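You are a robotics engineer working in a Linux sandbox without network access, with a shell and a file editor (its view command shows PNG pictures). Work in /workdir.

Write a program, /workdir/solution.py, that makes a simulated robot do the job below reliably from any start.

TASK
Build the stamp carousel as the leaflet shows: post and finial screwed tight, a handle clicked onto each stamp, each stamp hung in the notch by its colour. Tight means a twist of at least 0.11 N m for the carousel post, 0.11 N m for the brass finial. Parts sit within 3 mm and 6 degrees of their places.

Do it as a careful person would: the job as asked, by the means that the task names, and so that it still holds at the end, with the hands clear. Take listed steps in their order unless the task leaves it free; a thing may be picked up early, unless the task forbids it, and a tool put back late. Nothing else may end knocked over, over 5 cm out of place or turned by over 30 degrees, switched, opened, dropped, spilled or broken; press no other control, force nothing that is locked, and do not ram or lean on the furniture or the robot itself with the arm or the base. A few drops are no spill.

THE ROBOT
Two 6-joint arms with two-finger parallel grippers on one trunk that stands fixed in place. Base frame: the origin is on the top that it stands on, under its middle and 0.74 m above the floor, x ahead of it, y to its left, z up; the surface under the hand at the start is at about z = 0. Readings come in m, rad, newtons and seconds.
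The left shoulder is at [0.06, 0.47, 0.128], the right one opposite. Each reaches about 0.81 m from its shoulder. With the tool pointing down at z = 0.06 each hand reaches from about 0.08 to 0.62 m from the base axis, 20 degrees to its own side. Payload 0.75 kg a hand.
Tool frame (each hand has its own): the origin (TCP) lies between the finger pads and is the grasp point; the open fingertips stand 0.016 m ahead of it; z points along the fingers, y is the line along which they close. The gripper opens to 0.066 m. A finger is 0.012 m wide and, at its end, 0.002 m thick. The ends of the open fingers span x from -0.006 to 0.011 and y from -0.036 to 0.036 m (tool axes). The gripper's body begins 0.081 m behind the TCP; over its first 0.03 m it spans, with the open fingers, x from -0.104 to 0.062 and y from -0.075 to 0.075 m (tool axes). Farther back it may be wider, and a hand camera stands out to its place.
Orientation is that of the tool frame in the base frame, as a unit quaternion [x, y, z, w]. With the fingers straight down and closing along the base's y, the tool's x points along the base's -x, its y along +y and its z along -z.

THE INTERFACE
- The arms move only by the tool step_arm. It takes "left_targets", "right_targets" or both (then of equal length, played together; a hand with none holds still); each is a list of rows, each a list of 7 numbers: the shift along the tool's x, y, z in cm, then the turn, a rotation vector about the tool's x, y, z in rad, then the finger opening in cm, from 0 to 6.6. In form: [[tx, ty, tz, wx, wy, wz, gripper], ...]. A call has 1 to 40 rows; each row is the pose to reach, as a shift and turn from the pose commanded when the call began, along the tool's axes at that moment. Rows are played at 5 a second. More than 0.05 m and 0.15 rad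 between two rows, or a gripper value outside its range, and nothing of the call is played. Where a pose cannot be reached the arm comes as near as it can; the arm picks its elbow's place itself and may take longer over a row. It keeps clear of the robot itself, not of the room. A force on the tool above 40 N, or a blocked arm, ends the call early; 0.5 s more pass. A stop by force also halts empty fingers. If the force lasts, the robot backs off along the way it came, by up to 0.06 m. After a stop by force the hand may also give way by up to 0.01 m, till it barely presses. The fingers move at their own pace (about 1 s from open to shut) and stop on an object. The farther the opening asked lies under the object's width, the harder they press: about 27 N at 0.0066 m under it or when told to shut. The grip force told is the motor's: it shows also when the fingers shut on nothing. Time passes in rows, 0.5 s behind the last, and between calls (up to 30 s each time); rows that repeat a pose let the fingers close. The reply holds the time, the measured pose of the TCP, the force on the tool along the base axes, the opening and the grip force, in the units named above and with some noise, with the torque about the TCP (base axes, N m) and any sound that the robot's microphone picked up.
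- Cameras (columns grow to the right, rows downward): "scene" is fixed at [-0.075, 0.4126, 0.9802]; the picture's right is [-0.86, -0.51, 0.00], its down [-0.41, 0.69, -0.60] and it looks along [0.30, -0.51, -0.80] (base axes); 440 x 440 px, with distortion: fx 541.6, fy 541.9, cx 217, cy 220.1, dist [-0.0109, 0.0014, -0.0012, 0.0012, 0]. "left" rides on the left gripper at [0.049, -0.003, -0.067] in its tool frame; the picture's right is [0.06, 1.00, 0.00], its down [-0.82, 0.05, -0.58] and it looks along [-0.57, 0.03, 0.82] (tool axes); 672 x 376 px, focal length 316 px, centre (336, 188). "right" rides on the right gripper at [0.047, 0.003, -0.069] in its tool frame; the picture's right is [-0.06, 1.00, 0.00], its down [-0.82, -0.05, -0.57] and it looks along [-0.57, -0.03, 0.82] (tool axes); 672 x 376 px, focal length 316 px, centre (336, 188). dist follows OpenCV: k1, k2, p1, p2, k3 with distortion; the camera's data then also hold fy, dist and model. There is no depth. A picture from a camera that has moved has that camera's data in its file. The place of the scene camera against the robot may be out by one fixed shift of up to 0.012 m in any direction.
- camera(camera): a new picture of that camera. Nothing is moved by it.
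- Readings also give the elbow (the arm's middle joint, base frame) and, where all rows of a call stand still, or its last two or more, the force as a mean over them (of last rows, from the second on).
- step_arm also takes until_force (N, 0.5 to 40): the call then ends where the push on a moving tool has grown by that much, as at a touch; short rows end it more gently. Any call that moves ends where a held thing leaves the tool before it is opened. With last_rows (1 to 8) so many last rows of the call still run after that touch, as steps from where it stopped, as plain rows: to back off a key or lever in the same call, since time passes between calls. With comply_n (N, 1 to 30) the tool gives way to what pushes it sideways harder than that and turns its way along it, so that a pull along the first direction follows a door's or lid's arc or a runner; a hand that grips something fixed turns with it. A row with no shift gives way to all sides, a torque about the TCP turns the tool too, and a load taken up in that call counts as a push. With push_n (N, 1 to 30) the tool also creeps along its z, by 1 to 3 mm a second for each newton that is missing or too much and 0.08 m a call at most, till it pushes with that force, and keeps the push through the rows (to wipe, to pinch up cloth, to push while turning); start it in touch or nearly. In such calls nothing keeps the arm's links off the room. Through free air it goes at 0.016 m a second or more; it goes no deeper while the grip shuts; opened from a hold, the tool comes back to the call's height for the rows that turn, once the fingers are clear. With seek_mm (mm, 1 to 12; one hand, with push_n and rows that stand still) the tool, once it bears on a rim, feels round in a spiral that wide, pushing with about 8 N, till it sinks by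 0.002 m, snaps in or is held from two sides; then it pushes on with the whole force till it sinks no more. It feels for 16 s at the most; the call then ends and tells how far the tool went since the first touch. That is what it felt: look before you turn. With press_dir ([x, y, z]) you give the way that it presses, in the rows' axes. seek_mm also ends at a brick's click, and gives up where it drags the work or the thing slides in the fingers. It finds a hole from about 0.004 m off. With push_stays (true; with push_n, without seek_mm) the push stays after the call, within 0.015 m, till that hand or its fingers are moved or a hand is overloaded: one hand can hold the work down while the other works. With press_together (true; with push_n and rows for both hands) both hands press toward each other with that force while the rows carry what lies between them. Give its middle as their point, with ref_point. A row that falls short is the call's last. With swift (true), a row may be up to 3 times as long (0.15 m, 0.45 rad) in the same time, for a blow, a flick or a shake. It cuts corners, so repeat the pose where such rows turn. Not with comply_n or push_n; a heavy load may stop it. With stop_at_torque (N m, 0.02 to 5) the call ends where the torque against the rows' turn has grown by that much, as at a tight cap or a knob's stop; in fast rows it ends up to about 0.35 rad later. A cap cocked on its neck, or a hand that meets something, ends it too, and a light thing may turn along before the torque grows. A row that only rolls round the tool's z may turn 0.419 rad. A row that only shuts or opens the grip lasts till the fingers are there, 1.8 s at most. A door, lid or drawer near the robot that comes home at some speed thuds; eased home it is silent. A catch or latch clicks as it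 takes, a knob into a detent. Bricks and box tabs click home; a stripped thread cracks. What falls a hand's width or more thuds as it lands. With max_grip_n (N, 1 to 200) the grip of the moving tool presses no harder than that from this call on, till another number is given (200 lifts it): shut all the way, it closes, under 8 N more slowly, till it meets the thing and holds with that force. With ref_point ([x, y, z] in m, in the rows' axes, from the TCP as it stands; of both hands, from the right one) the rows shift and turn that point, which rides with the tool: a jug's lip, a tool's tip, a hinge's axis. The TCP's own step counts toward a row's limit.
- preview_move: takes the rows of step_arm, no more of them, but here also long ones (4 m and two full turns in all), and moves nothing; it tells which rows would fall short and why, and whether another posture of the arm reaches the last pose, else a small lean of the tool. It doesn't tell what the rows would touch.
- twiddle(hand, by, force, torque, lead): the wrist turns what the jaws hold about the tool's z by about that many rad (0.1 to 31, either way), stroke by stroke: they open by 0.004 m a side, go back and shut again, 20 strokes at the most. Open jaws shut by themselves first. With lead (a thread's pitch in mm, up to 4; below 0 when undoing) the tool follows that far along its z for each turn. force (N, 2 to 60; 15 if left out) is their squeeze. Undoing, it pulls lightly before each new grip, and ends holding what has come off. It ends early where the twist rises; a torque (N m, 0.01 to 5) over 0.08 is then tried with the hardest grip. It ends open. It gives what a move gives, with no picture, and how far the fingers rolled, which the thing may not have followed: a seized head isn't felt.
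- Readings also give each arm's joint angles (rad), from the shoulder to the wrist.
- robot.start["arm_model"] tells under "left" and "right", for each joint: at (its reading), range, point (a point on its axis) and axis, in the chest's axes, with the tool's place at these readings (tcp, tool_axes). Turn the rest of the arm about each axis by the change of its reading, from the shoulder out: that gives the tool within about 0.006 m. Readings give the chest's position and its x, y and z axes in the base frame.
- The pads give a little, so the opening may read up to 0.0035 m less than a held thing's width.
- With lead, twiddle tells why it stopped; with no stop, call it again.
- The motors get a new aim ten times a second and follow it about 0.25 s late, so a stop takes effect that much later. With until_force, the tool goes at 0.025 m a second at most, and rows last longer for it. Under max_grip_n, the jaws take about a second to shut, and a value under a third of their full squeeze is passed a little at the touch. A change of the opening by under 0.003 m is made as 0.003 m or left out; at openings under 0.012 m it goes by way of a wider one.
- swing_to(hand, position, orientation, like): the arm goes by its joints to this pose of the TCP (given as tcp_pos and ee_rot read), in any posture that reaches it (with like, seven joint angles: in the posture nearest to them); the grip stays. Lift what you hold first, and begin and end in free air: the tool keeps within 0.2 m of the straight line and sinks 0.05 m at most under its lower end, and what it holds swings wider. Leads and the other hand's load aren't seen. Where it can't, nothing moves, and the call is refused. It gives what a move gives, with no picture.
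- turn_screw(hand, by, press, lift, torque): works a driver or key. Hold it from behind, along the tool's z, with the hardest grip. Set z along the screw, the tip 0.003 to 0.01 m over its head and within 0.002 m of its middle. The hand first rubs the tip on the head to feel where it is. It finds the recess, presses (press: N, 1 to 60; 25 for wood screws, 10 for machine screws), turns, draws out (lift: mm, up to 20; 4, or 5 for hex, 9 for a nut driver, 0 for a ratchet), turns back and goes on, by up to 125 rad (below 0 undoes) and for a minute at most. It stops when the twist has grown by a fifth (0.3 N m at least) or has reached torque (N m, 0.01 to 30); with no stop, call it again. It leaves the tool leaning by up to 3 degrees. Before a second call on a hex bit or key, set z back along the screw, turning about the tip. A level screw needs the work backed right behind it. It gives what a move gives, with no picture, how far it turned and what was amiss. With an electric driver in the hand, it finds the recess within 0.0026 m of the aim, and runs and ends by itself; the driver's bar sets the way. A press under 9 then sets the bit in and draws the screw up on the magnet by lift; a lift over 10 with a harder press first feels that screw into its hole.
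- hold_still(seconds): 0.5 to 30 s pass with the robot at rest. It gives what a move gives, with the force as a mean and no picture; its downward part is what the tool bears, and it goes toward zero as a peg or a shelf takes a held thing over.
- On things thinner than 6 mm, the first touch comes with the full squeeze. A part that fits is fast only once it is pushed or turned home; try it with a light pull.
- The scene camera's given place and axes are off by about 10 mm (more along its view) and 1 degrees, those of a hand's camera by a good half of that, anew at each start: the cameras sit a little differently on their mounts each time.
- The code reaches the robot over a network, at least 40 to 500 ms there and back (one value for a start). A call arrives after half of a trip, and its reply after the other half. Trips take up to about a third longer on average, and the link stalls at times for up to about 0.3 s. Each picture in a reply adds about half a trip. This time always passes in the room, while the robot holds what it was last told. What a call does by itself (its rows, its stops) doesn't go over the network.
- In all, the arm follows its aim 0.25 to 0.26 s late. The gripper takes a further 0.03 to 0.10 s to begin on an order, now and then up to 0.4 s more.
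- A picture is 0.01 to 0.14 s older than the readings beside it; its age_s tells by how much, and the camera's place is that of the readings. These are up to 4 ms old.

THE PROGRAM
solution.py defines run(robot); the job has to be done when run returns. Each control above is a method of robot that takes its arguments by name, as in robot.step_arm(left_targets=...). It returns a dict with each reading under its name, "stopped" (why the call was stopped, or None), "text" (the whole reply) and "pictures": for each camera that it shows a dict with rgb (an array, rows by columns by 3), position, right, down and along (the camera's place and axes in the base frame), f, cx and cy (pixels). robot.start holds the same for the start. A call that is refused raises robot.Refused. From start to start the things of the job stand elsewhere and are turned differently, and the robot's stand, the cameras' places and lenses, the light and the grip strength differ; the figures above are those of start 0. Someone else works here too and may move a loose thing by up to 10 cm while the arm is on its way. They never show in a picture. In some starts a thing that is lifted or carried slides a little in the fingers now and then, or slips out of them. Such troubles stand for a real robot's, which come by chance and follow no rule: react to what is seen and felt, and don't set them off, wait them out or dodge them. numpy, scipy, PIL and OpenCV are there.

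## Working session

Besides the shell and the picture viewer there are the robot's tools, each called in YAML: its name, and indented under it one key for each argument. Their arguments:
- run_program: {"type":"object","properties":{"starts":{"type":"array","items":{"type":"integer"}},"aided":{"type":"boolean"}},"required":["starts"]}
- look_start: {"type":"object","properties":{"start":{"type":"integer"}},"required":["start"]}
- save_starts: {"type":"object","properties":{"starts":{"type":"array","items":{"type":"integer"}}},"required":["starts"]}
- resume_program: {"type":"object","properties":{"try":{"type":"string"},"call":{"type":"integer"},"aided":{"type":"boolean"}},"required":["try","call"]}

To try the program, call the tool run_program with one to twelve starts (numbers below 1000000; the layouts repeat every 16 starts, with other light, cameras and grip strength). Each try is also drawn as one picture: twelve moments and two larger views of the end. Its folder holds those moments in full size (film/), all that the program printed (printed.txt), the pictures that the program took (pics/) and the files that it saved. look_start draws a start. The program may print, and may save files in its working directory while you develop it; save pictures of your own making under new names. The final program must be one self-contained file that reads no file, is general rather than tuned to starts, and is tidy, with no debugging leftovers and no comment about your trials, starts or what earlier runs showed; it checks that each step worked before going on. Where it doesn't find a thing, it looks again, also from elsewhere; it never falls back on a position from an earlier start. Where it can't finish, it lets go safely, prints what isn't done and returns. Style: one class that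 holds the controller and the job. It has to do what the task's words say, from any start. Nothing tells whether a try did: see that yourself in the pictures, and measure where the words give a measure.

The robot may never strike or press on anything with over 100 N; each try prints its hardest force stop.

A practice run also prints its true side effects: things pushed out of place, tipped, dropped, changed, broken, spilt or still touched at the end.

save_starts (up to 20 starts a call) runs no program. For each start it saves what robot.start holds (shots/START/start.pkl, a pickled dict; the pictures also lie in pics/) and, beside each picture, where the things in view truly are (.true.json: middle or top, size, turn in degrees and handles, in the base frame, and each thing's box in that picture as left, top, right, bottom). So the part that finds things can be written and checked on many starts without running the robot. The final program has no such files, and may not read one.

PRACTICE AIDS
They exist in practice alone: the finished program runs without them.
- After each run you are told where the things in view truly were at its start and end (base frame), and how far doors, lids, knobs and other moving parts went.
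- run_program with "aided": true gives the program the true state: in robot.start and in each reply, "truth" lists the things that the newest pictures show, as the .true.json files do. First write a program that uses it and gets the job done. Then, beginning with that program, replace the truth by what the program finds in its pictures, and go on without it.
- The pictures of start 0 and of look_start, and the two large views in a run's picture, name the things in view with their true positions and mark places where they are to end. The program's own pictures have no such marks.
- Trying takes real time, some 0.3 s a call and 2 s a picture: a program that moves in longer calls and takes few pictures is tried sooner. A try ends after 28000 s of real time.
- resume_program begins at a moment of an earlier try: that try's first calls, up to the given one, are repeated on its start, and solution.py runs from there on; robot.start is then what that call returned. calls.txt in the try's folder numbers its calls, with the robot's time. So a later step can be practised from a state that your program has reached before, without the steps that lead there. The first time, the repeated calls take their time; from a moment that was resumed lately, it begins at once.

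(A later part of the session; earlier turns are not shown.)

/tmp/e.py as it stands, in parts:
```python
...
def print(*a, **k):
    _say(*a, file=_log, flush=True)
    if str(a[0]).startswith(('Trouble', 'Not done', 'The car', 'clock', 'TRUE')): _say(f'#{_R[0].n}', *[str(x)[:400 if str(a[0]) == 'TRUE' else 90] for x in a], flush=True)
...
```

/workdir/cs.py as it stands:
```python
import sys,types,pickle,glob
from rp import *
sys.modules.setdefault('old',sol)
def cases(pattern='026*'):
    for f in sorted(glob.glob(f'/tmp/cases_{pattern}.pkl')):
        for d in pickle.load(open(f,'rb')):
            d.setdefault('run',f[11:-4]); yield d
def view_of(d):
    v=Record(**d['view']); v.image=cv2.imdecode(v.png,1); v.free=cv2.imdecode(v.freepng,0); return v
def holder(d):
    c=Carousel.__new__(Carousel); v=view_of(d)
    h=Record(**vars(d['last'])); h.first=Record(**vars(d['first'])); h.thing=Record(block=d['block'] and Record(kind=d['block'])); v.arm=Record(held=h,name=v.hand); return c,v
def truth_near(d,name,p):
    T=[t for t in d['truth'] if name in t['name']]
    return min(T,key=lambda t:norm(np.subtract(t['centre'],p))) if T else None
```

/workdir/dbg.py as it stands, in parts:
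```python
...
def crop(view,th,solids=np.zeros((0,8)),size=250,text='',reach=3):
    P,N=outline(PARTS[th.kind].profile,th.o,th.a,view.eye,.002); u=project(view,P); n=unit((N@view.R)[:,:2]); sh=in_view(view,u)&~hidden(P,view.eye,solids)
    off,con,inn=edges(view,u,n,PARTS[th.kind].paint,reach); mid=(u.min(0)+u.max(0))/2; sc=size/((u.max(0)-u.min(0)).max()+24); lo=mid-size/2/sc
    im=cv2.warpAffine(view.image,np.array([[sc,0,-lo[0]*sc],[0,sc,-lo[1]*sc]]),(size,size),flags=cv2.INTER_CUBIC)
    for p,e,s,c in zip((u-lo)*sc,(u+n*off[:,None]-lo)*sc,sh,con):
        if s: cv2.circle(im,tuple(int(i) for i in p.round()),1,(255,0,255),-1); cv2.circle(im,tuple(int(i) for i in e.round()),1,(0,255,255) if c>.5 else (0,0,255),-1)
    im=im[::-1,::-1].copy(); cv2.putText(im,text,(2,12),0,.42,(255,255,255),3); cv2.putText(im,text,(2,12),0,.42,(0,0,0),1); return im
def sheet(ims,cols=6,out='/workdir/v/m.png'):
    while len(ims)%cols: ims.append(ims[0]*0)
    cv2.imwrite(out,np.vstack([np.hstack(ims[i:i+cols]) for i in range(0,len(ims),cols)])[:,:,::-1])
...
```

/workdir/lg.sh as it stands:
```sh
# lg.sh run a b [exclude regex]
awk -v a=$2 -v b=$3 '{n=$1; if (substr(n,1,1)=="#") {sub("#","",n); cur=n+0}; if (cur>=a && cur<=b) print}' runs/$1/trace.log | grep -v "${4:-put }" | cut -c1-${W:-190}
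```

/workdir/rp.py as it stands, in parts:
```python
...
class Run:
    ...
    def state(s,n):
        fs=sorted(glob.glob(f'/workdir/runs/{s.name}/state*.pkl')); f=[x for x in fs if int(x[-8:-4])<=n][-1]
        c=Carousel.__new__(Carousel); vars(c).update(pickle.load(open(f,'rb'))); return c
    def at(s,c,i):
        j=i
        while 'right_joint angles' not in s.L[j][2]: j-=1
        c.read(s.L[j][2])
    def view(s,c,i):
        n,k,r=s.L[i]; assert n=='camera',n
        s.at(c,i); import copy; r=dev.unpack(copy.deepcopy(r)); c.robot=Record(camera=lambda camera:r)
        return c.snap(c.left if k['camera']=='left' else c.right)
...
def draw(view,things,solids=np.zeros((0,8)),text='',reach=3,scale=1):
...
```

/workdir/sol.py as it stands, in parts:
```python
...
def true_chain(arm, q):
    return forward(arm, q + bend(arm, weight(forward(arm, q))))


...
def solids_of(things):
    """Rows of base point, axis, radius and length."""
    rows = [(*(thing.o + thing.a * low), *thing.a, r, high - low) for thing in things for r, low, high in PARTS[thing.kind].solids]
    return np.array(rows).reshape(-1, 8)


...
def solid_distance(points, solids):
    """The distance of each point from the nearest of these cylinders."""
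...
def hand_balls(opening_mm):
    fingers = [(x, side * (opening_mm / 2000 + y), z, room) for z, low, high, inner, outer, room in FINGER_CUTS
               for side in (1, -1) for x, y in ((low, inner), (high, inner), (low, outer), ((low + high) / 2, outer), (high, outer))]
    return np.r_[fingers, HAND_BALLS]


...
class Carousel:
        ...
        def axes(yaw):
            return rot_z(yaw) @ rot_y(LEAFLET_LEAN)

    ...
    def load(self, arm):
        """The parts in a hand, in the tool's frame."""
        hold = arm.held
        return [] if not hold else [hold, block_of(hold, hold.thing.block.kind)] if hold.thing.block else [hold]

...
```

```bash
cd /workdir; W=250 bash lg.sh 027_start13 1195 1415 'put \|roll\|forget' | head -120
```

```text
      #1195 t1693 measure_hold  -> handle[234.4 -48.8  46.4] in hand [ 3.  -0.   9.2] w23.0 
    #1196 t1697 slide_in handle[   -0.    -0. -1000.]
      #1197 t1697 measure_hold  -> handle[469.2 -97.   76.7] in hand [ 3.  -0.   9.3] w23.0 
Trouble: the wheel is not where it was
#1197 t1697 free_hands 
  #1198 t1698 set_down R True
    #1201 t1708 measure_hold  -> handle[ 252.3 -199.2   37.8] in hand [ 2.9  0.   9.1] w23.0 
    #1203 t1710 settle R [ 252.7 -201.2   75. ]  1.5 2 12.0 -> [ 0.1 -0.6 -1.1]
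    #1205 t1712 lower R 70.0 -> 1.7
      #1206 t1713 press R 0 -> [ 253.2 -201.    71.8] F[-1.2, -1.2, 3.3]
    #1208 t1716 release R 40.0 -> handle[ 250.8 -199.9   19.4]
#1209 t1716 review 
#1241 t1762 add_stamp blue[ 250.4 -199.7    0.2]
  #1241 t1762 hang handle[ 250.4 -199.7   19.9]
    #1241 t1762 pick R handle[ 250.4 -199.7   19.9] lean0 skew0.0 price0.0 c-0.1 open40
      #1243 t1772 spot  handle[ 250.4 -199.8   19.9] -> handle[ 250.6 -200.4   19.5]s0.98/1.7
      #1244 t1773 settle R [ 253.1 -201.5  103.9]  1.5 2 -> [-0.4  0.3  0.8]
      #1245 t1775 settle R [ 253.1 -201.5   72.6]  1.5 2 12.0 -> [ 0.1 -0.  -0.9]
      #1248 t1778 measure_hold  -> handle[ 249.8 -201.4   44.5] in hand [ 3.1  0.1  8. ] w23.2 
    #1249 t1782 slide_in handle[   -0.    -0. -1000.]
      #1250 t1782 measure_hold  -> handle[470.1 -94.8  75.7] in hand [ 3.3  0.1  7.7] w23.2 
Trouble: the wheel is not where it was
#1250 t1782 free_hands 
  #1251 t1784 set_down R True
    #1253 t1786 measure_hold  -> handle[234.3 -49.2  38. ] in hand [ 3.2  0.   7.9] w23.2 
    #1254 t1788 settle R [236.5 -52.9  73.8]  1.5 2 12.0 -> [-0.1  0.8 -0.2]
    #1256 t1790 lower R 68.8 -> 1.5
      #1257 t1791 press R 0 -> [237.  -50.9  70.3] F[1.0, 2.2, 0.5]
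    #1259 t1794 release R 40.0 -> handle[235.5 -48.1  19.3]
#1260 t1794 review 
#1294 t1847 add_stamp purple[ 595.   146.4    0.1]
  #1294 t1847 make_stamp purple[ 595.   146.4    0.1]
    #1294 t1847 relocate [purple[ 595.   146.4    0.1]]
      #1294 t1847 pick L purple[ 595.   146.4    0.1] lean15 skew0 price0.0 c0.4 open50
        #1297 t1861 spot  purple[ 594.7  146.5    0.1] -> purple[594.3 146.8  -0.2]s0.99/1.0
        #1299 t1864 settle L [ 589.1  147.7   58.6]  1.5 2 -> [ 1.4  0.8  0.2]
        #1301 t1867 settle L [ 589.1  147.7   19.5]  1.5 2 12.0 -> [-0.9  1.5 -2.1]
      #1303 t1869 set_down L True
        #1306 t1880 measure_hold  -> purple[ 189.4 -112.3   20.2] in hand [ 5.4  0.1  8.1] w34.6 
        #1307 t1882 settle L [ 192.6 -103.2   21. ]  1.5 2 12.0 -> [ 0.8 -0.7 -0.1]
        #1308 t1883 lower L 16.0 -> 0.1
          #1309 t1884 press L 0 -> [ 192.9 -104.4   16.8] F[-1.1, 3.4, -0.4]
        #1311 t1886 release L 50.0 -> purple[ 190.5 -110.5   -1.9]
    #1312 t1886 relocate [handle[370.2 -64.4   9.7]a[ 18.3  98.1   6.9],handle[ 390.7    3.5   22. ]a[ 61.1 -76.7 -19.4]]
      #1312 t1886 pick R handle[ 390.7    3.5   22. ]a[ 61.1 -76.7 -19.4] lean-105 skew0 price0.0 c1.1 open40
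        #1315 t1899 spot  handle[ 390.7    3.5   21.9]a[ 61.1 -76.8 -19.4] -> handle[ 390.9    3.5   21.3]a[ 61.2 -77.  -18. ]s0.87/0.8
        #1317 t1902 settle R [417.5 -32.5  61.4]  1.5 2 -> [-0.5 -1.5 -4.3]
        #1318 t1903 settle R [418.5 -31.8  23.3]  1.5 2 12.0 -> [-0.1  0.6 -0.6]
      #1320 t1906 set_down R False
        #1322 t1912 measure_hold  -> handle[ 189.9 -229.2   28.9]a[99.8 -0.3  6.1] in hand [ 2.3  0.1  6.8] w23.0 
        #1324 t1915 settle R [ 234.1 -229.9   22.6]  1.5 2 12.0 -> [ 1.  -1.1  0.3]
        #1326 t1917 lower R 17.6 -> 1.7
          #1327 t1918 press R 0 -> [ 236.5 -229.6   19.6] F[-0.7, -0.8, 1.4]
        #1329 t1921 release R 40.0 -> handle[ 193.4 -230.2    8.6]a[ 99.7   0.4   8.1]
    #1330 t1921 relocate [handle[370.3 -64.3   9.8]a[ 18.4  98.1   6.8],handle[ 193.4 -230.2    9.4]a[ 99.8   0.    7. ]]
      #1330 t1921 pick R handle[ 193.4 -230.2    9.4]a[ 99.8   0.    7. ] lean52 skew0 price0.0 c0.5 open40
        #1332 t1931 spot  handle[ 193.4 -230.2    9.4]a[ 99.8   0.    7. ] -> handle[ 191.8 -226.4    9.4]a[ 99.6   3.1   8.3]s0.87/1.0
      #1333 TEXT stopped in row 3 (right hand): the force on the tool passed its limit at 40 N (the readings are from after the stop); the commanded pose is now the measured one
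Trouble: the right arm was stopped: stopped in row 3 (right hand): the force on the tool passed its limit at 40 N (the readings are from after the stop); the commanded pose is now the measured one
#1333 t1933 free_hands 
#1335 t1935 review 
#1369 t1989 add_stamp purple[ 190.5 -111.     0. ]
  #1369 t1989 make_stamp purple[ 190.5 -111.     0. ]
    #1369 t1989 relocate [handle[370.3 -64.4   9.8]a[ 18.3  98.1   6.8],handle[ 192.3 -226.3    9.4]a[ 99.7   2.5   7.1]]
      #1369 t1989 pick R handle[ 192.3 -226.3    9.4]a[ 99.7   2.5   7.1] lean52 skew0 price0.0 c0.1 open40
        #1371 t1998 spot  handle[ 192.1 -226.3    9.4]a[ 99.7   2.8   7.7] -> handle[ 191.9 -226.5    8.9]a[ 99.6   3.1   8.5]s0.86/1.0
      #1373 TEXT stopped in row 2 (right hand): the force on the tool passed its limit at 44 N (the readings are from after the stop); the commanded pose is now the measured one
Trouble: the right arm was stopped: stopped in row 2 (right hand): the force on the tool passed its limit at 44 N (the readings are from after the stop); the commanded pose is now the measured one
#1373 t2001 free_hands 
#1375 t2003 review 
#1407 t2051 add_stamp purple[ 190.3 -110.7   -0.1]
  #1407 t2051 make_stamp purple[ 190.3 -110.7   -0.1]
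    #1407 t2051 relocate [handle[370.3 -64.3   9.8]a[ 18.3  98.1   6.8],handle[ 192.3 -226.3    9.4]a[ 99.7   2.6   7.9]]
      #1407 t2051 pick R handle[ 192.3 -226.3    9.4]a[ 99.7   2.6   7.9] lean52 skew0 price0.0 c0.3 open40
        #1409 t2060 spot  handle[ 192.3 -226.4    9.3]a[ 99.6   2.6   8. ] -> handle[ 192.2 -226.8    8.8]a[ 99.6   3.1   8.5]s0.86/1.0
      #1411 TEXT stopped in row 2 (right hand): the force on the tool passed its limit at 43 N (the readings are from after the stop); the commanded pose is now the measured one
Trouble: the right arm was stopped: stopped in row 2 (right hand): the force on the tool passed its limit at 43 N (the readings are from after the stop); the commanded pose is now the measured one
#1411 t2063 free_hands 
#1413 t2065 review 
```

```bash
cd /workdir; export OMP_NUM_THREADS=1 OPENBLAS_NUM_THREADS=1; cat > f5.py <<'E'
from cs import *
ims=[]
for d in cases('027_start0'):
    if d['what']=='hold' and (870<=d['n']<=883 or d['n']==1135):
        v=view_of(d); r=d['result']; t=truth_near(d,'handle',r.o+r.a*.028)
        print(d['n'],r.o*1e3,r.a*100,t['centre'],t['tilt'],t['yaw'])
        ims.append(crop(draw(v,[r],text=str(d['n']),scale=2),(672,500),480) if 0 else draw(v,[r],text=str(d['n']),scale=2)[230:752,420:924])
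sheet(ims,4)
E
python3 f5.py
```

```text
870 [202.8  77.7  48.4] [ -0.2   0.7 100. ] [0.197, 0.078, 0.077] 1 113.0
872 [207.2  79.8  39.8] [-6.6 -4.8 99.7] [0.199, 0.078, 0.068] 0 113.0
874 [202.8  77.1  33.2] [ 6.5  4.5 99.7] [0.199, 0.079, 0.061] 4 113.0
876 [205.6  79.3  32.1] [-6.  -4.  99.7] [0.197, 0.078, 0.06] 0 112.0
878 [202.8  74.7  29.1] [ 7.3  4.  99.6] [0.199, 0.076, 0.057] 4 112.0
883 [209.7  76.5  20. ] [-6.6 -3.2 99.7] [0.201, 0.075, 0.048] 0 112.0
1135 [129.1 -69.8  11.3] [61.2 47.6 63.2] [0.142, -0.066, 0.035] 85 177.0
```

View /workdir/v/m.png

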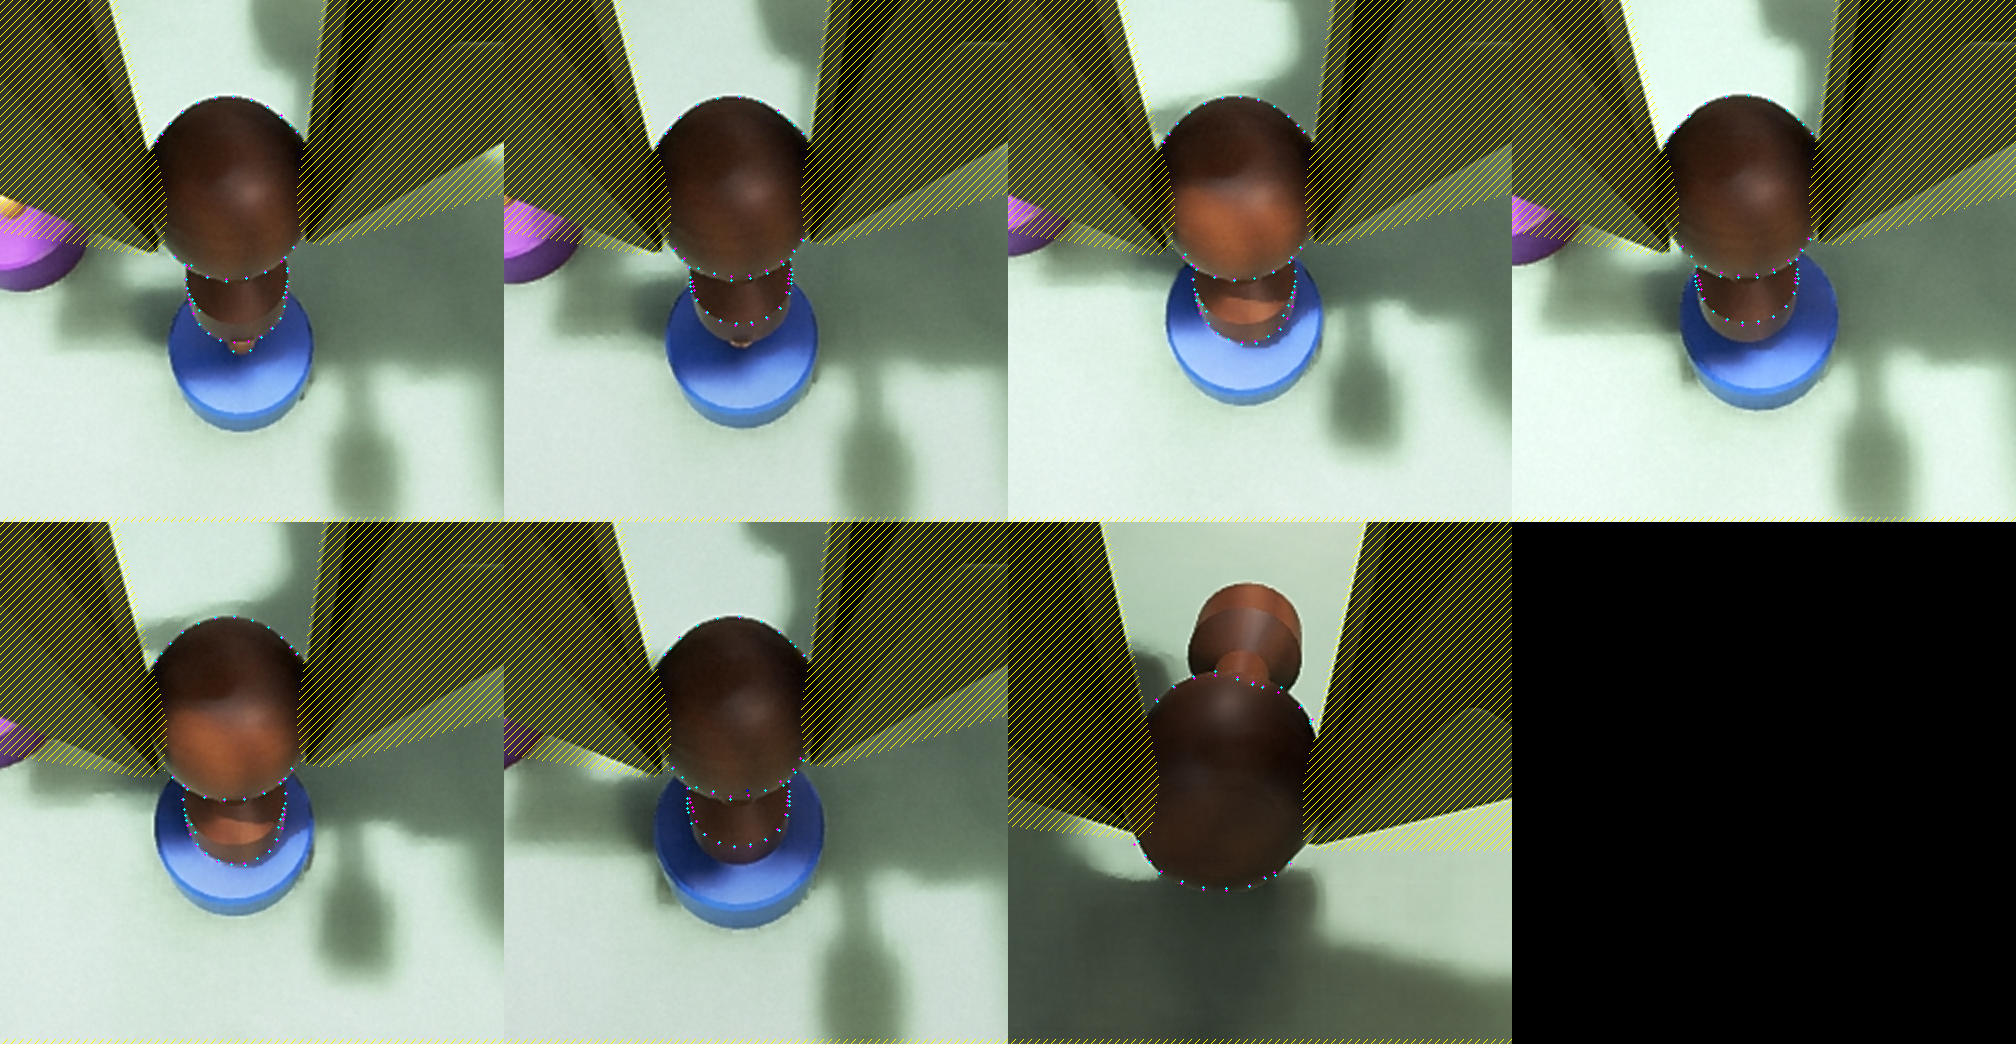

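```bash
cd /workdir; export OMP_NUM_THREADS=1 OPENBLAS_NUM_THREADS=1; cat > f6.py <<'E'
import pickle,dev,glob
from rp import *
class Part(Run):
    def __init__(s,name,upto):
        s.name=name; s.L=[]
        with open(f'/workdir/runs/{name}/log.pkl','rb') as f:
            while len(s.L)<=upto: s.L.append(pickle.load(f))
if __name__=='__main__':
  R=Part('027_start13',1415); c=R.state(1333)
  np.set_printoptions(precision=3)
  for i in (1331,1333,1334,1335,1370,1372,1373):
    n,k,r=R.L[i]
    if n=='step_arm':
        R.at(c,i); ch=true_chain(c.right,c.right.q); b=hand_balls(40); P=ch.p+b[:,:3]@ch.R.T
        print(i,r['right_joint angles'],r['right_contact_force'],r['right_torque'],ch.p*1e3,'x',ch.R[:,0],'z',ch.R[:,2],'wrist',ch.points[3]*1e3,'elbow',ch.points[2]*1e3)
        for t in c.things:
            d=solid_distance(P,solids_of([t]))-b[:,3]
            if d.min()<.03 and t.o[2]>.02: print('   ',t.kind,t.o*1e3,round(d.min()*1e3,1),b[d.argmin()]*1e3)
  for i in (1322,1332,1340,1345,1350,1355,1360,1365,1371):
    for j in range(i,i+3):
      if R.L[j][0]=='camera':
        print(j,[(t['name'][-7:],t['centre'],t['tilt']) for t in R.L[j][2]['truth'] if t['centre'][2]>.05 or 'foot' in t['name']]); break
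  sheet([R.view(c,i).image[::-1,::-1] for i in (1322,1332,1371)],2)
E
python3 f6.py; ls runs/027_start13/film
```

```text
1331 [0.684, 0.264, 0.0, 1.895, 0.304, 1.484, -2.62] [-0.3, 0.8, 6.8] [-0.04, -0.4, 0.02] [ 251.753 -230.45    71.309] x [ 0.833 -0.003 -0.554] z [-0.554  0.01  -0.833] wrist [ 362.524 -232.509  237.819] elbow [ 165.619 -387.151  403.089]
    wheel [ 430.229 -186.074   96.   ] 7.2 [ 53.  -9. -88.  14.]
1333 [0.695, 0.25, 0.0, 1.916, 0.297, 1.433, -2.599] [0.2, 0.9, 4.1] [0.12, -0.57, -0.06] [ 252.454 -228.182   67.077] x [ 0.855 -0.017 -0.519] z [-0.518  0.022 -0.855] wrist [ 356.113 -232.519  238.063] elbow [ 161.68  -388.519  404.977]
    wheel [ 430.229 -186.074   96.   ] 7.7 [ 53.  -9. -88.  14.]
1334 [0.695, 0.25, 0.0, 1.915, 0.297, 1.435, -2.599] [-0.7, -0.6, 3.4] [0.13, -0.55, -0.07] [ 252.412 -228.221   67.399] x [ 0.854 -0.017 -0.519] z [-0.519  0.021 -0.854] wrist [ 356.232 -232.424  238.291] elbow [ 161.681 -388.519  404.977]
    wheel [ 430.229 -186.074   96.   ] 7.8 [ 53.  -9. -88.  14.]
1335 [0.695, 0.188, 0.0, 1.859, 0.293, 1.553, -2.564] [0.4, -0.9, -2.8] [0.09, -0.06, -0.04] [ 251.656 -228.583  105.807] x [ 0.851 -0.011 -0.525] z [-0.525  0.017 -0.851] wrist [ 356.579 -231.912  276.042] elbow [ 148.246 -399.228  412.435]
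    wheel [ 430.229 -186.074   96.   ] 29.9 [ 52.  -9. -68.  14.]
1370 [0.707, 0.278, 0.0, 1.874, 0.304, 1.497, -2.628] [-3.0, -3.6, 2.2] [0.1, -0.28, -0.06] [ 249.291 -223.728   71.836] x [ 0.829  0.026 -0.558] z [-0.558 -0.005 -0.83 ] wrist [ 360.956 -222.639  237.757] elbow [ 166.648 -382.409  401.214]
    wheel [ 430.229 -186.074   96.   ] 6.5 [ 53.  -9. -88.  14.]
1372 [0.71, 0.255, 0.0, 1.911, 0.305, 1.424, -2.637] [6.5, -0.5, 33.8] [-0.12, -2.5, -0.09] [ 250.281 -221.838   66.182] x [ 0.857  0.033 -0.515] z [-0.516  0.026 -0.856] wrist [ 353.412 -226.955  237.465] elbow [ 161.443 -386.036  404.321]
    wheel [ 430.229 -186.074   96.   ] 7.2 [ 53.  -9. -88.  14.]
1373 [0.71, 0.25, 0.0, 1.916, 0.311, 1.417, -2.641] [-1.3, -0.6, 5.5] [0.02, -0.57, -0.03] [ 249.677 -221.132   66.514] x [ 0.858  0.036 -0.512] z [-0.513  0.034 -0.858] wrist [ 352.334 -227.925  238.023] elbow [ 160.39  -386.935  404.977]
    wheel [ 430.229 -186.074   96.   ] 8.1 [ 53.  -9. -88.  14.]
1322 [('el foot', [0.389, -0.183, 0.019], 0), ('l wheel', [0.389, -0.183, 0.108], 1), ('p block', [0.373, -0.237, 0.061], 1), ('p block', [0.43, -0.224, 0.061], 1), ('el post', [0.389, -0.183, 0.079], 0), (' finial', [0.389, -0.183, 0.134], 0), (' handle', [0.373, -0.238, 0.094], 1), (' handle', [0.43, -0.224, 0.094], 1)]
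1332 [('el foot', [0.389, -0.183, 0.019], 0), ('l wheel', [0.389, -0.183, 0.108], 2), ('p block', [0.374, -0.237, 0.06], 2), ('p block', [0.431, -0.224, 0.062], 2), ('el post', [0.389, -0.183, 0.079], 0), (' finial', [0.389, -0.183, 0.134], 0), (' handle', [0.374, -0.238, 0.093], 2), (' handle', [0.43, -0.224, 0.094], 2)]
1340 [('el foot', [0.389, -0.183, 0.019], 0), ('l wheel', [0.389, -0.183, 0.108], 1), ('p block', [0.373, -0.237, 0.061], 1), ('p block', [0.43, -0.223, 0.061], 1), ('el post', [0.389, -0.183, 0.079], 0), (' finial', [0.389, -0.183, 0.134], 0), (' handle', [0.373, -0.237, 0.093], 1), (' handle', [0.43, -0.224, 0.093], 1)]
1346 [('el foot', [0.389, -0.183, 0.019], 0), ('l wheel', [0.389, -0.183, 0.108], 1), ('p block', [0.373, -0.237, 0.061], 1), ('p block', [0.43, -0.223, 0.061], 1), ('el post', [0.389, -0.183, 0.079], 0), (' finial', [0.389, -0.183, 0.134], 0), (' handle', [0.373, -0.237, 0.093], 1), (' handle', [0.43, -0.224, 0.093], 1)]
1350 [('el foot', [0.389, -0.183, 0.019], 0), ('l wheel', [0.389, -0.183, 0.108], 1), ('p block', [0.373, -0.237, 0.061], 1), ('p block', [0.43, -0.223, 0.061], 1), ('el post', [0.389, -0.183, 0.079], 0), (' finial', [0.389, -0.183, 0.134], 0), (' handle', [0.373, -0.237, 0.093], 1), (' handle', [0.43, -0.224, 0.093], 1)]
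1355 [('el foot', [0.389, -0.183, 0.019], 0), ('l wheel', [0.389, -0.183, 0.108], 1), ('p block', [0.373, -0.237, 0.061], 1), ('p block', [0.43, -0.223, 0.061], 1), ('el post', [0.389, -0.183, 0.079], 0), (' finial', [0.389, -0.183, 0.134], 0), (' handle', [0.373, -0.237, 0.093], 1), (' handle', [0.43, -0.224, 0.093], 1)]
1361 [('el foot', [0.389, -0.183, 0.019], 0), ('l wheel', [0.389, -0.183, 0.108], 1), ('p block', [0.373, -0.237, 0.061], 1), ('p block', [0.43, -0.223, 0.061], 1), ('el post', [0.389, -0.183, 0.079], 0), (' finial', [0.389, -0.183, 0.134], 0), (' handle', [0.373, -0.237, 0.093], 1), (' handle', [0.43, -0.224, 0.093], 1)]
1365 [('el foot', [0.389, -0.183, 0.019], 0), ('l wheel', [0.389, -0.183, 0.108], 1), ('p block', [0.373, -0.237, 0.061], 1), ('p block', [0.43, -0.223, 0.061], 1), ('el post', [0.389, -0.183, 0.079], 0), (' finial', [0.389, -0.183, 0.134], 0), (' handle', [0.373, -0.237, 0.093], 1), (' handle', [0.43, -0.224, 0.093], 1)]
1371 [('el foot', [0.389, -0.183, 0.019], 0), ('l wheel', [0.389, -0.183, 0.108], 2), ('p block', [0.373, -0.237, 0.061], 2), ('p block', [0.43, -0.224, 0.062], 2), ('el post', [0.389, -0.183, 0.079], 0), (' finial', [0.389, -0.183, 0.134], 0), (' handle', [0.373, -0.237, 0.093], 2), (' handle', [0.429, -0.225, 0.095], 2)]
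00_0s.png
01_164s.png
02_599s.png
03_914s.png
04_1708s.png
05_2589s.png
06_3540s.png
07_4835s.png
08_6604s.png
09_7706s.png
10_9009s.png
11_9609s.png
```

View /workdir/runs/027_start13/film.png

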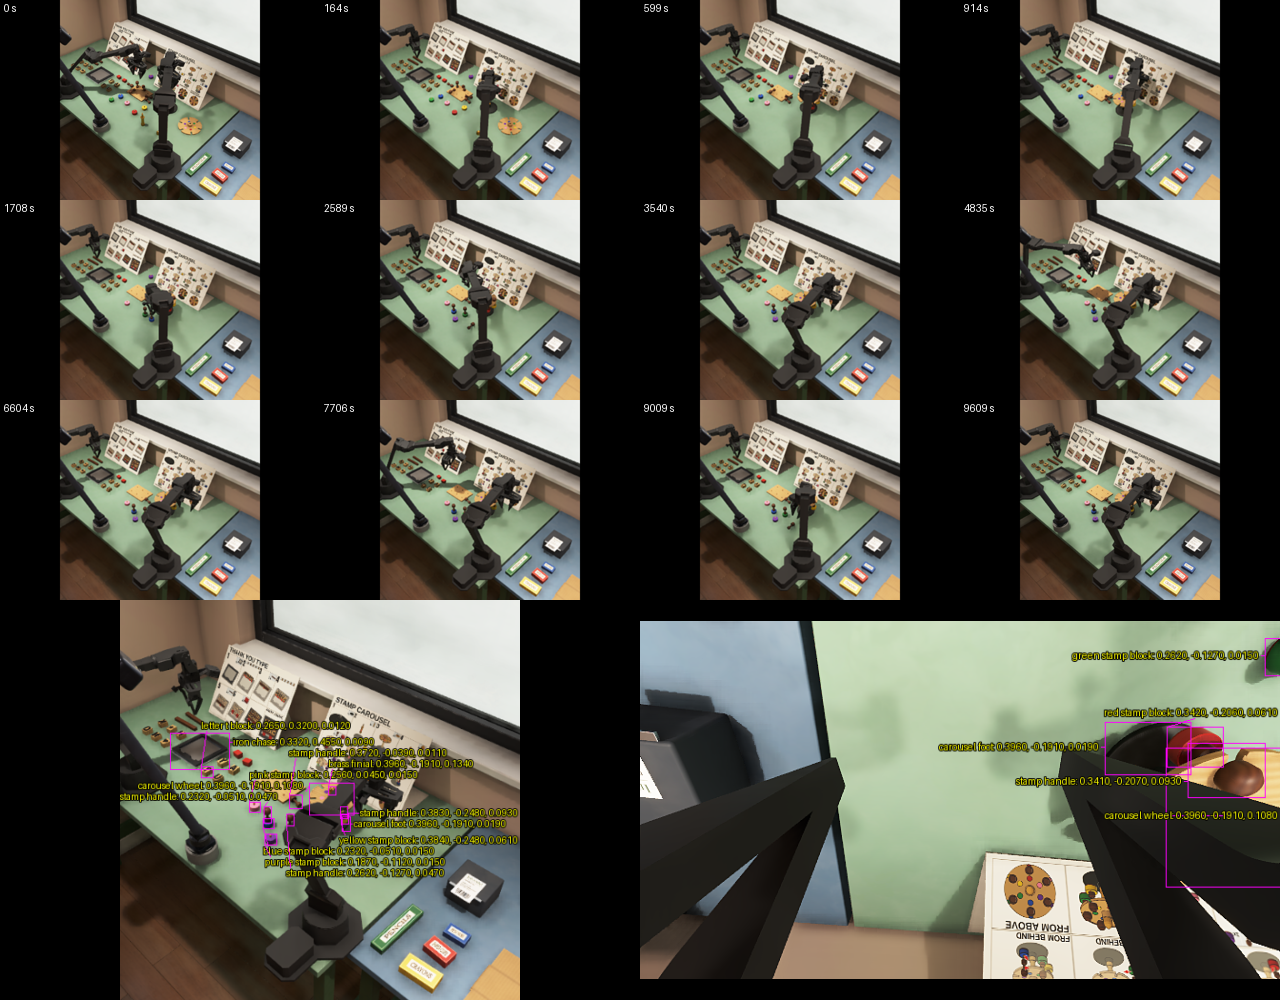

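```bash
cd /workdir; grep -n "wheel\[" runs/027_start13/trace.log | awk -F'wheel\\[' '{split($2,a," "); x=a[1]+0; if (x-px>3 || px-x>3) print substr($0,1,200); px=x}' | head -20; W=220 bash lg.sh 027_start13 560 700 'roll\|forget\|settle\|lower\|press' | head -70
```

```text
3:  #34 t50 put wheel[ 398.5 -414.2    0. ] [ 398.5 -414.2    0. ] -> 
87:  #127 t178 pick R wheel[ 394.  -398.5    0. ] lean0 skew0.0 price0.0 c0.0 open44
91:    #132 t186 forget wheel[   -0.    -0. -1000.]
93:    #135 t191 measure_hold  -> wheel[ 428. -187.  148.] in hand [ 2.9  0.1  9.4] w29.1 
      #560 t705 spot  handle[236.2 -47.9  19.8] -> handle[236.2 -48.1  19.3]s0.74/1.7
      #566 t712 measure_hold  -> handle[236.7 -48.7  45.2] in hand [ 2.9  0.   9.9] w23.5 
    #567 t718 slide_in handle[   -0.    -0. -1000.]
      #568 t718 measure_hold  -> handle[ 547.5 -191.1   96.4]a[22.7 -0.1 97.4] in hand [ 9.6  0.5  3.6] w23.5 
      #568 t718 spot  wheel[ 430.2 -186.1   96. ] -> wheel[ 427.4 -184.5   97.1]s0.92/5.0
      #570 t721 measure_hold  -> handle[ 495.6 -167.8   99.9]a[ 90.7   7.7  41.4] in hand [ 13.2   0.    3.2] w22.1 
Trouble: the wheel is not where it was
#570 t721 free_hands 
  #572 t724 set_down R True
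    #572 t724 set_down R False
      #574 t731 measure_hold  -> handle[ 157.7 -122.1   36.5]a[ 99.4   1.9 -11. ] in hand [ 13.3   0.    3. ] w22.1 
      #581 t739 release R 40.0 -> handle[ 174.  -123.1   17.1]a[ 99.3  -0.  -11.6]
      #581 t739 put handle[ 174.  -123.1   17.1]a[ 99.5   0.  -10.5] [ 174.  -123.1   17.1] [ 994.5    0.  -104.5] -> 
#582 t739 review 
#616 t793 add_stamp green[ 153.4 -124.4   20.7]a[ 99.1   0.1 -13.2]
  #616 t793 hang handle[ 172.9 -124.4   18.1]a[ 99.1   0.1 -13.2]
    #616 t793 relocate [handle[ 172.9 -124.4   18.1]a[ 99.1   0.1 -13.2]]
      #616 t793 pick R handle[ 172.9 -124.4   18.1]a[ 99.1   0.1 -13.2] lean59 skew0 price0.0 c0.1 open40
        #618 t799 spot  handle[ 173.  -124.3   18.2]a[ 99.2   0.1 -12.8] -> handle[ 172.1 -124.2   17.2]a[ 99.3  -0.2 -11.5]s0.93/1.8
        #624 t806 measure_hold  -> handle[ 173.3 -123.2   42.8]a[ 99.5  -0.2 -10.5] in hand [ 1.8  0.1  7.3] w23.4 
      #624 t806 set_down R True
        #626 t812 measure_hold  -> handle[ 265.6 -124.9   40.6] in hand [ 2.1  0.   7.4] w23.4 
        #632 t819 release R 40.0 -> handle[ 264.7 -126.3   19. ]
        #632 t819 put handle[ 264.7 -126.3   19.7] [ 264.7 -126.3   19.7] [    0.     0.  1000.] -> 
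  #633 t819 hang handle[ 264.8 -126.    19.7]
    #633 t819 pick R handle[ 264.8 -126.    19.7] lean0 skew0.0 price0.0 c-0.4 open40
      #635 t823 spot  handle[ 264.5 -125.7   20. ] -> handle[ 264.2 -125.5   19.1]s0.84/1.7
      #641 t830 measure_hold  -> handle[ 264.3 -124.7   45.4] in hand [ 3.5  0.1  9.3] w23.4 
    #642 t834 slide_in handle[   -0.    -0. -1000.]
      #643 t834 measure_hold  -> handle[ 529.7 -175.    72.2] in hand [ 3.6  0.1  8.8] w23.4 
Trouble: the wheel is not where it was
#643 t834 free_hands 
  #644 t835 set_down R True
    #646 t838 measure_hold  -> handle[278.1 -78.6  40.2] in hand [ 3.4  0.1  9.2] w23.4 
    #653 t846 release R 40.0 -> handle[280.5 -79.8  19.3]
    #653 t846 put handle[280.5 -79.8  19.7] [280.5 -79.8  19.7] [    0.     0.  1000.] -> 
#654 t846 review 
#686 t896 add_stamp green[280.4 -79.5  -0.1]
  #686 t896 hang handle[280.4 -79.5  19.6]
    #686 t896 pick R handle[280.4 -79.5  19.6] lean0 skew0.0 price0.0 c-0.2 open40
      #688 t901 spot  handle[280.4 -79.5  19.6] -> handle[280.3 -79.8  19.2]s0.74/1.7
      #695 t909 measure_hold  -> handle[280.  -80.2  44.6] in hand [ 2.4  0.   9. ] w23.4 
    #696 t914 slide_in handle[   -0.    -0. -1000.]
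      #697 t914 measure_hold  -> handle[ 530.5 -175.4   74.9] in hand [ 2.5 -0.   8.9] w23.4 
Trouble: the wheel is not where it was
#697 t914 free_hands 
  #698 t915 set_down R True
    #700 t921 measure_hold  -> handle[ 261.6 -126.5   39.2] in hand [ 2.2 -0.   9.1] w23.4 
```

```bash
cd /workdir; export OMP_NUM_THREADS=1 OPENBLAS_NUM_THREADS=1; cat > f7.py <<'E'
from f6 import *
R=Part('027_start13',620); c=R.state(567)
np.set_printoptions(precision=3)
print([(l.centre,l.half,l.axes[:,0]) for l in c.leaflets])
for i in range(563,573):
    n,k,r=R.L[i]
    if n=='step_arm':
        R.at(c,i); ch=true_chain(c.right,c.right.q)
        print(i,len(k['right_targets']),r['right_joint angles'],r['right_contact_force'],r['right_grip_width'],ch.p*1e3,'x',ch.R[:,0],'z',ch.R[:,2],r.get('heard'),r['text'][-100:] if 'slid' in r['text'] else '')
    else: print(i,[(t['name'][-7:],t['centre'],t['tilt'],t['yaw']) for t in r['truth'] if t['centre'][2]>.03 or 'foot' in t['name']])
sheet([R.view(c,i).image[::-1,::-1] for i in (566,568,570,574)],2)
E
python3 f7.py
```

```text
[(array([ 0.691, -0.568,  0.063]), array([0.1  , 0.035, 0.18 ]), array([ 0.866,  0.004, -0.5  ])), (array([ 0.689, -0.142,  0.063]), array([0.1  , 0.212, 0.18 ]), array([ 0.866,  0.004, -0.5  ])), (array([0.686, 0.473, 0.063]), array([0.1 , 0.23, 0.18]), array([ 0.866,  0.004, -0.5  ]))]
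563 4 [1.194, 0.429, 0.0, 1.497, -0.058, 1.23, -0.131] [-0.7, 1.7, 2.0] 0.04 [237.311 -45.282  73.548] x [-0.284 -0.959 -0.003] z [ 0.003  0.002 -1.   ] None 
564 1 [1.194, 0.431, 0.0, 1.501, -0.056, 1.227, -0.131] [-0.3, 0.7, 3.6] 0.0235 [236.83  -45.413  72.055] x [-0.285 -0.959 -0.002] z [ 0.     0.002 -1.   ] None 
565 4 [1.192, 0.398, 0.0, 1.461, -0.056, 1.295, -0.131] [0.3, -0.1, -3.2] 0.0235 [237.27  -46.423  98.279] x [-0.286 -0.958 -0.006] z [ 0.002  0.005 -1.   ] None 
566 [('el foot', [0.426, -0.187, 0.019], 0, 168.0), ('l wheel', [0.426, -0.187, 0.108], 1, -23.0), ('p block', [0.403, -0.238, 0.061], 1, 127.0), ('p block', [0.461, -0.231, 0.061], 1, -63.0), ('p block', [0.234, -0.051, 0.041], 0, 156.0), ('el post', [0.426, -0.187, 0.079], 0, 89.0), (' finial', [0.427, -0.187, 0.134], 0, -96.0), (' handle', [0.234, -0.051, 0.073], 0, 103.0), (' handle', [0.404, -0.239, 0.093], 1, 107.0), (' handle', [0.461, -0.232, 0.093], 1, 98.0)]
567 25 [0.543, 0.778, 0.0, 0.663, -0.072, 1.66, -2.724] [16.0, 2.1, 11.5] 0.0235 [ 547.429 -191.44   141.447] x [0.995 0.08  0.06 ] z [ 0.059  0.016 -0.998] None 
568 [('el foot', [0.426, -0.187, 0.019], 0, 168.0), ('l wheel', [0.425, -0.187, 0.108], 2, -23.0), ('p block', [0.402, -0.239, 0.062], 2, 127.0), ('p block', [0.459, -0.232, 0.06], 2, -63.0), ('p block', [0.521, -0.19, 0.102], 45, -96.0), ('el post', [0.426, -0.187, 0.079], 0, 89.0), (' finial', [0.426, -0.187, 0.134], 0, -96.0), (' handle', [0.543, -0.192, 0.125], 45, -138.0), (' handle', [0.403, -0.24, 0.095], 2, 107.0), (' handle', [0.46, -0.233, 0.093], 2, 98.0)]
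569 7 [0.656, 0.56, 0.0, 1.155, -0.22, 1.216, -2.597] [12.0, 5.1, 2.0] 0.0221 [ 521.267 -165.95   117.214] x [0.956 0.108 0.274] z [ 0.274  0.014 -0.962] None 
570 [('el foot', [0.396, -0.18, 0.019], 0, 175.0), ('l wheel', [0.395, -0.18, 0.108], 1, -15.0), ('p block', [0.38, -0.236, 0.062], 1, 136.0), ('p block', [0.436, -0.221, 0.061], 1, -55.0), ('p block', [0.488, -0.171, 0.098], 66, -88.0), ('el post', [0.396, -0.18, 0.079], 0, 96.0), (' finial', [0.396, -0.18, 0.134], 0, -89.0), (' handle', [0.517, -0.168, 0.111], 66, -121.0), (' handle', [0.381, -0.236, 0.095], 1, 116.0), (' handle', [0.437, -0.221, 0.093], 1, 106.0)]
571 1 [0.656, 0.559, 0.0, 1.157, -0.22, 1.216, -2.597] [12.0, 4.4, 1.4] 0.0221 [ 520.836 -166.128  117.081] x [0.956 0.108 0.273] z [ 0.273  0.013 -0.962] None 
572 2 [0.656, 0.518, 0.0, 1.223, -0.227, 1.185, -2.566] [13.8, 5.1, 2.4] 0.0221 [ 513.911 -172.286  118.425] x [0.956 0.084 0.281] z [ 0.281  0.014 -0.96 ] None 
```

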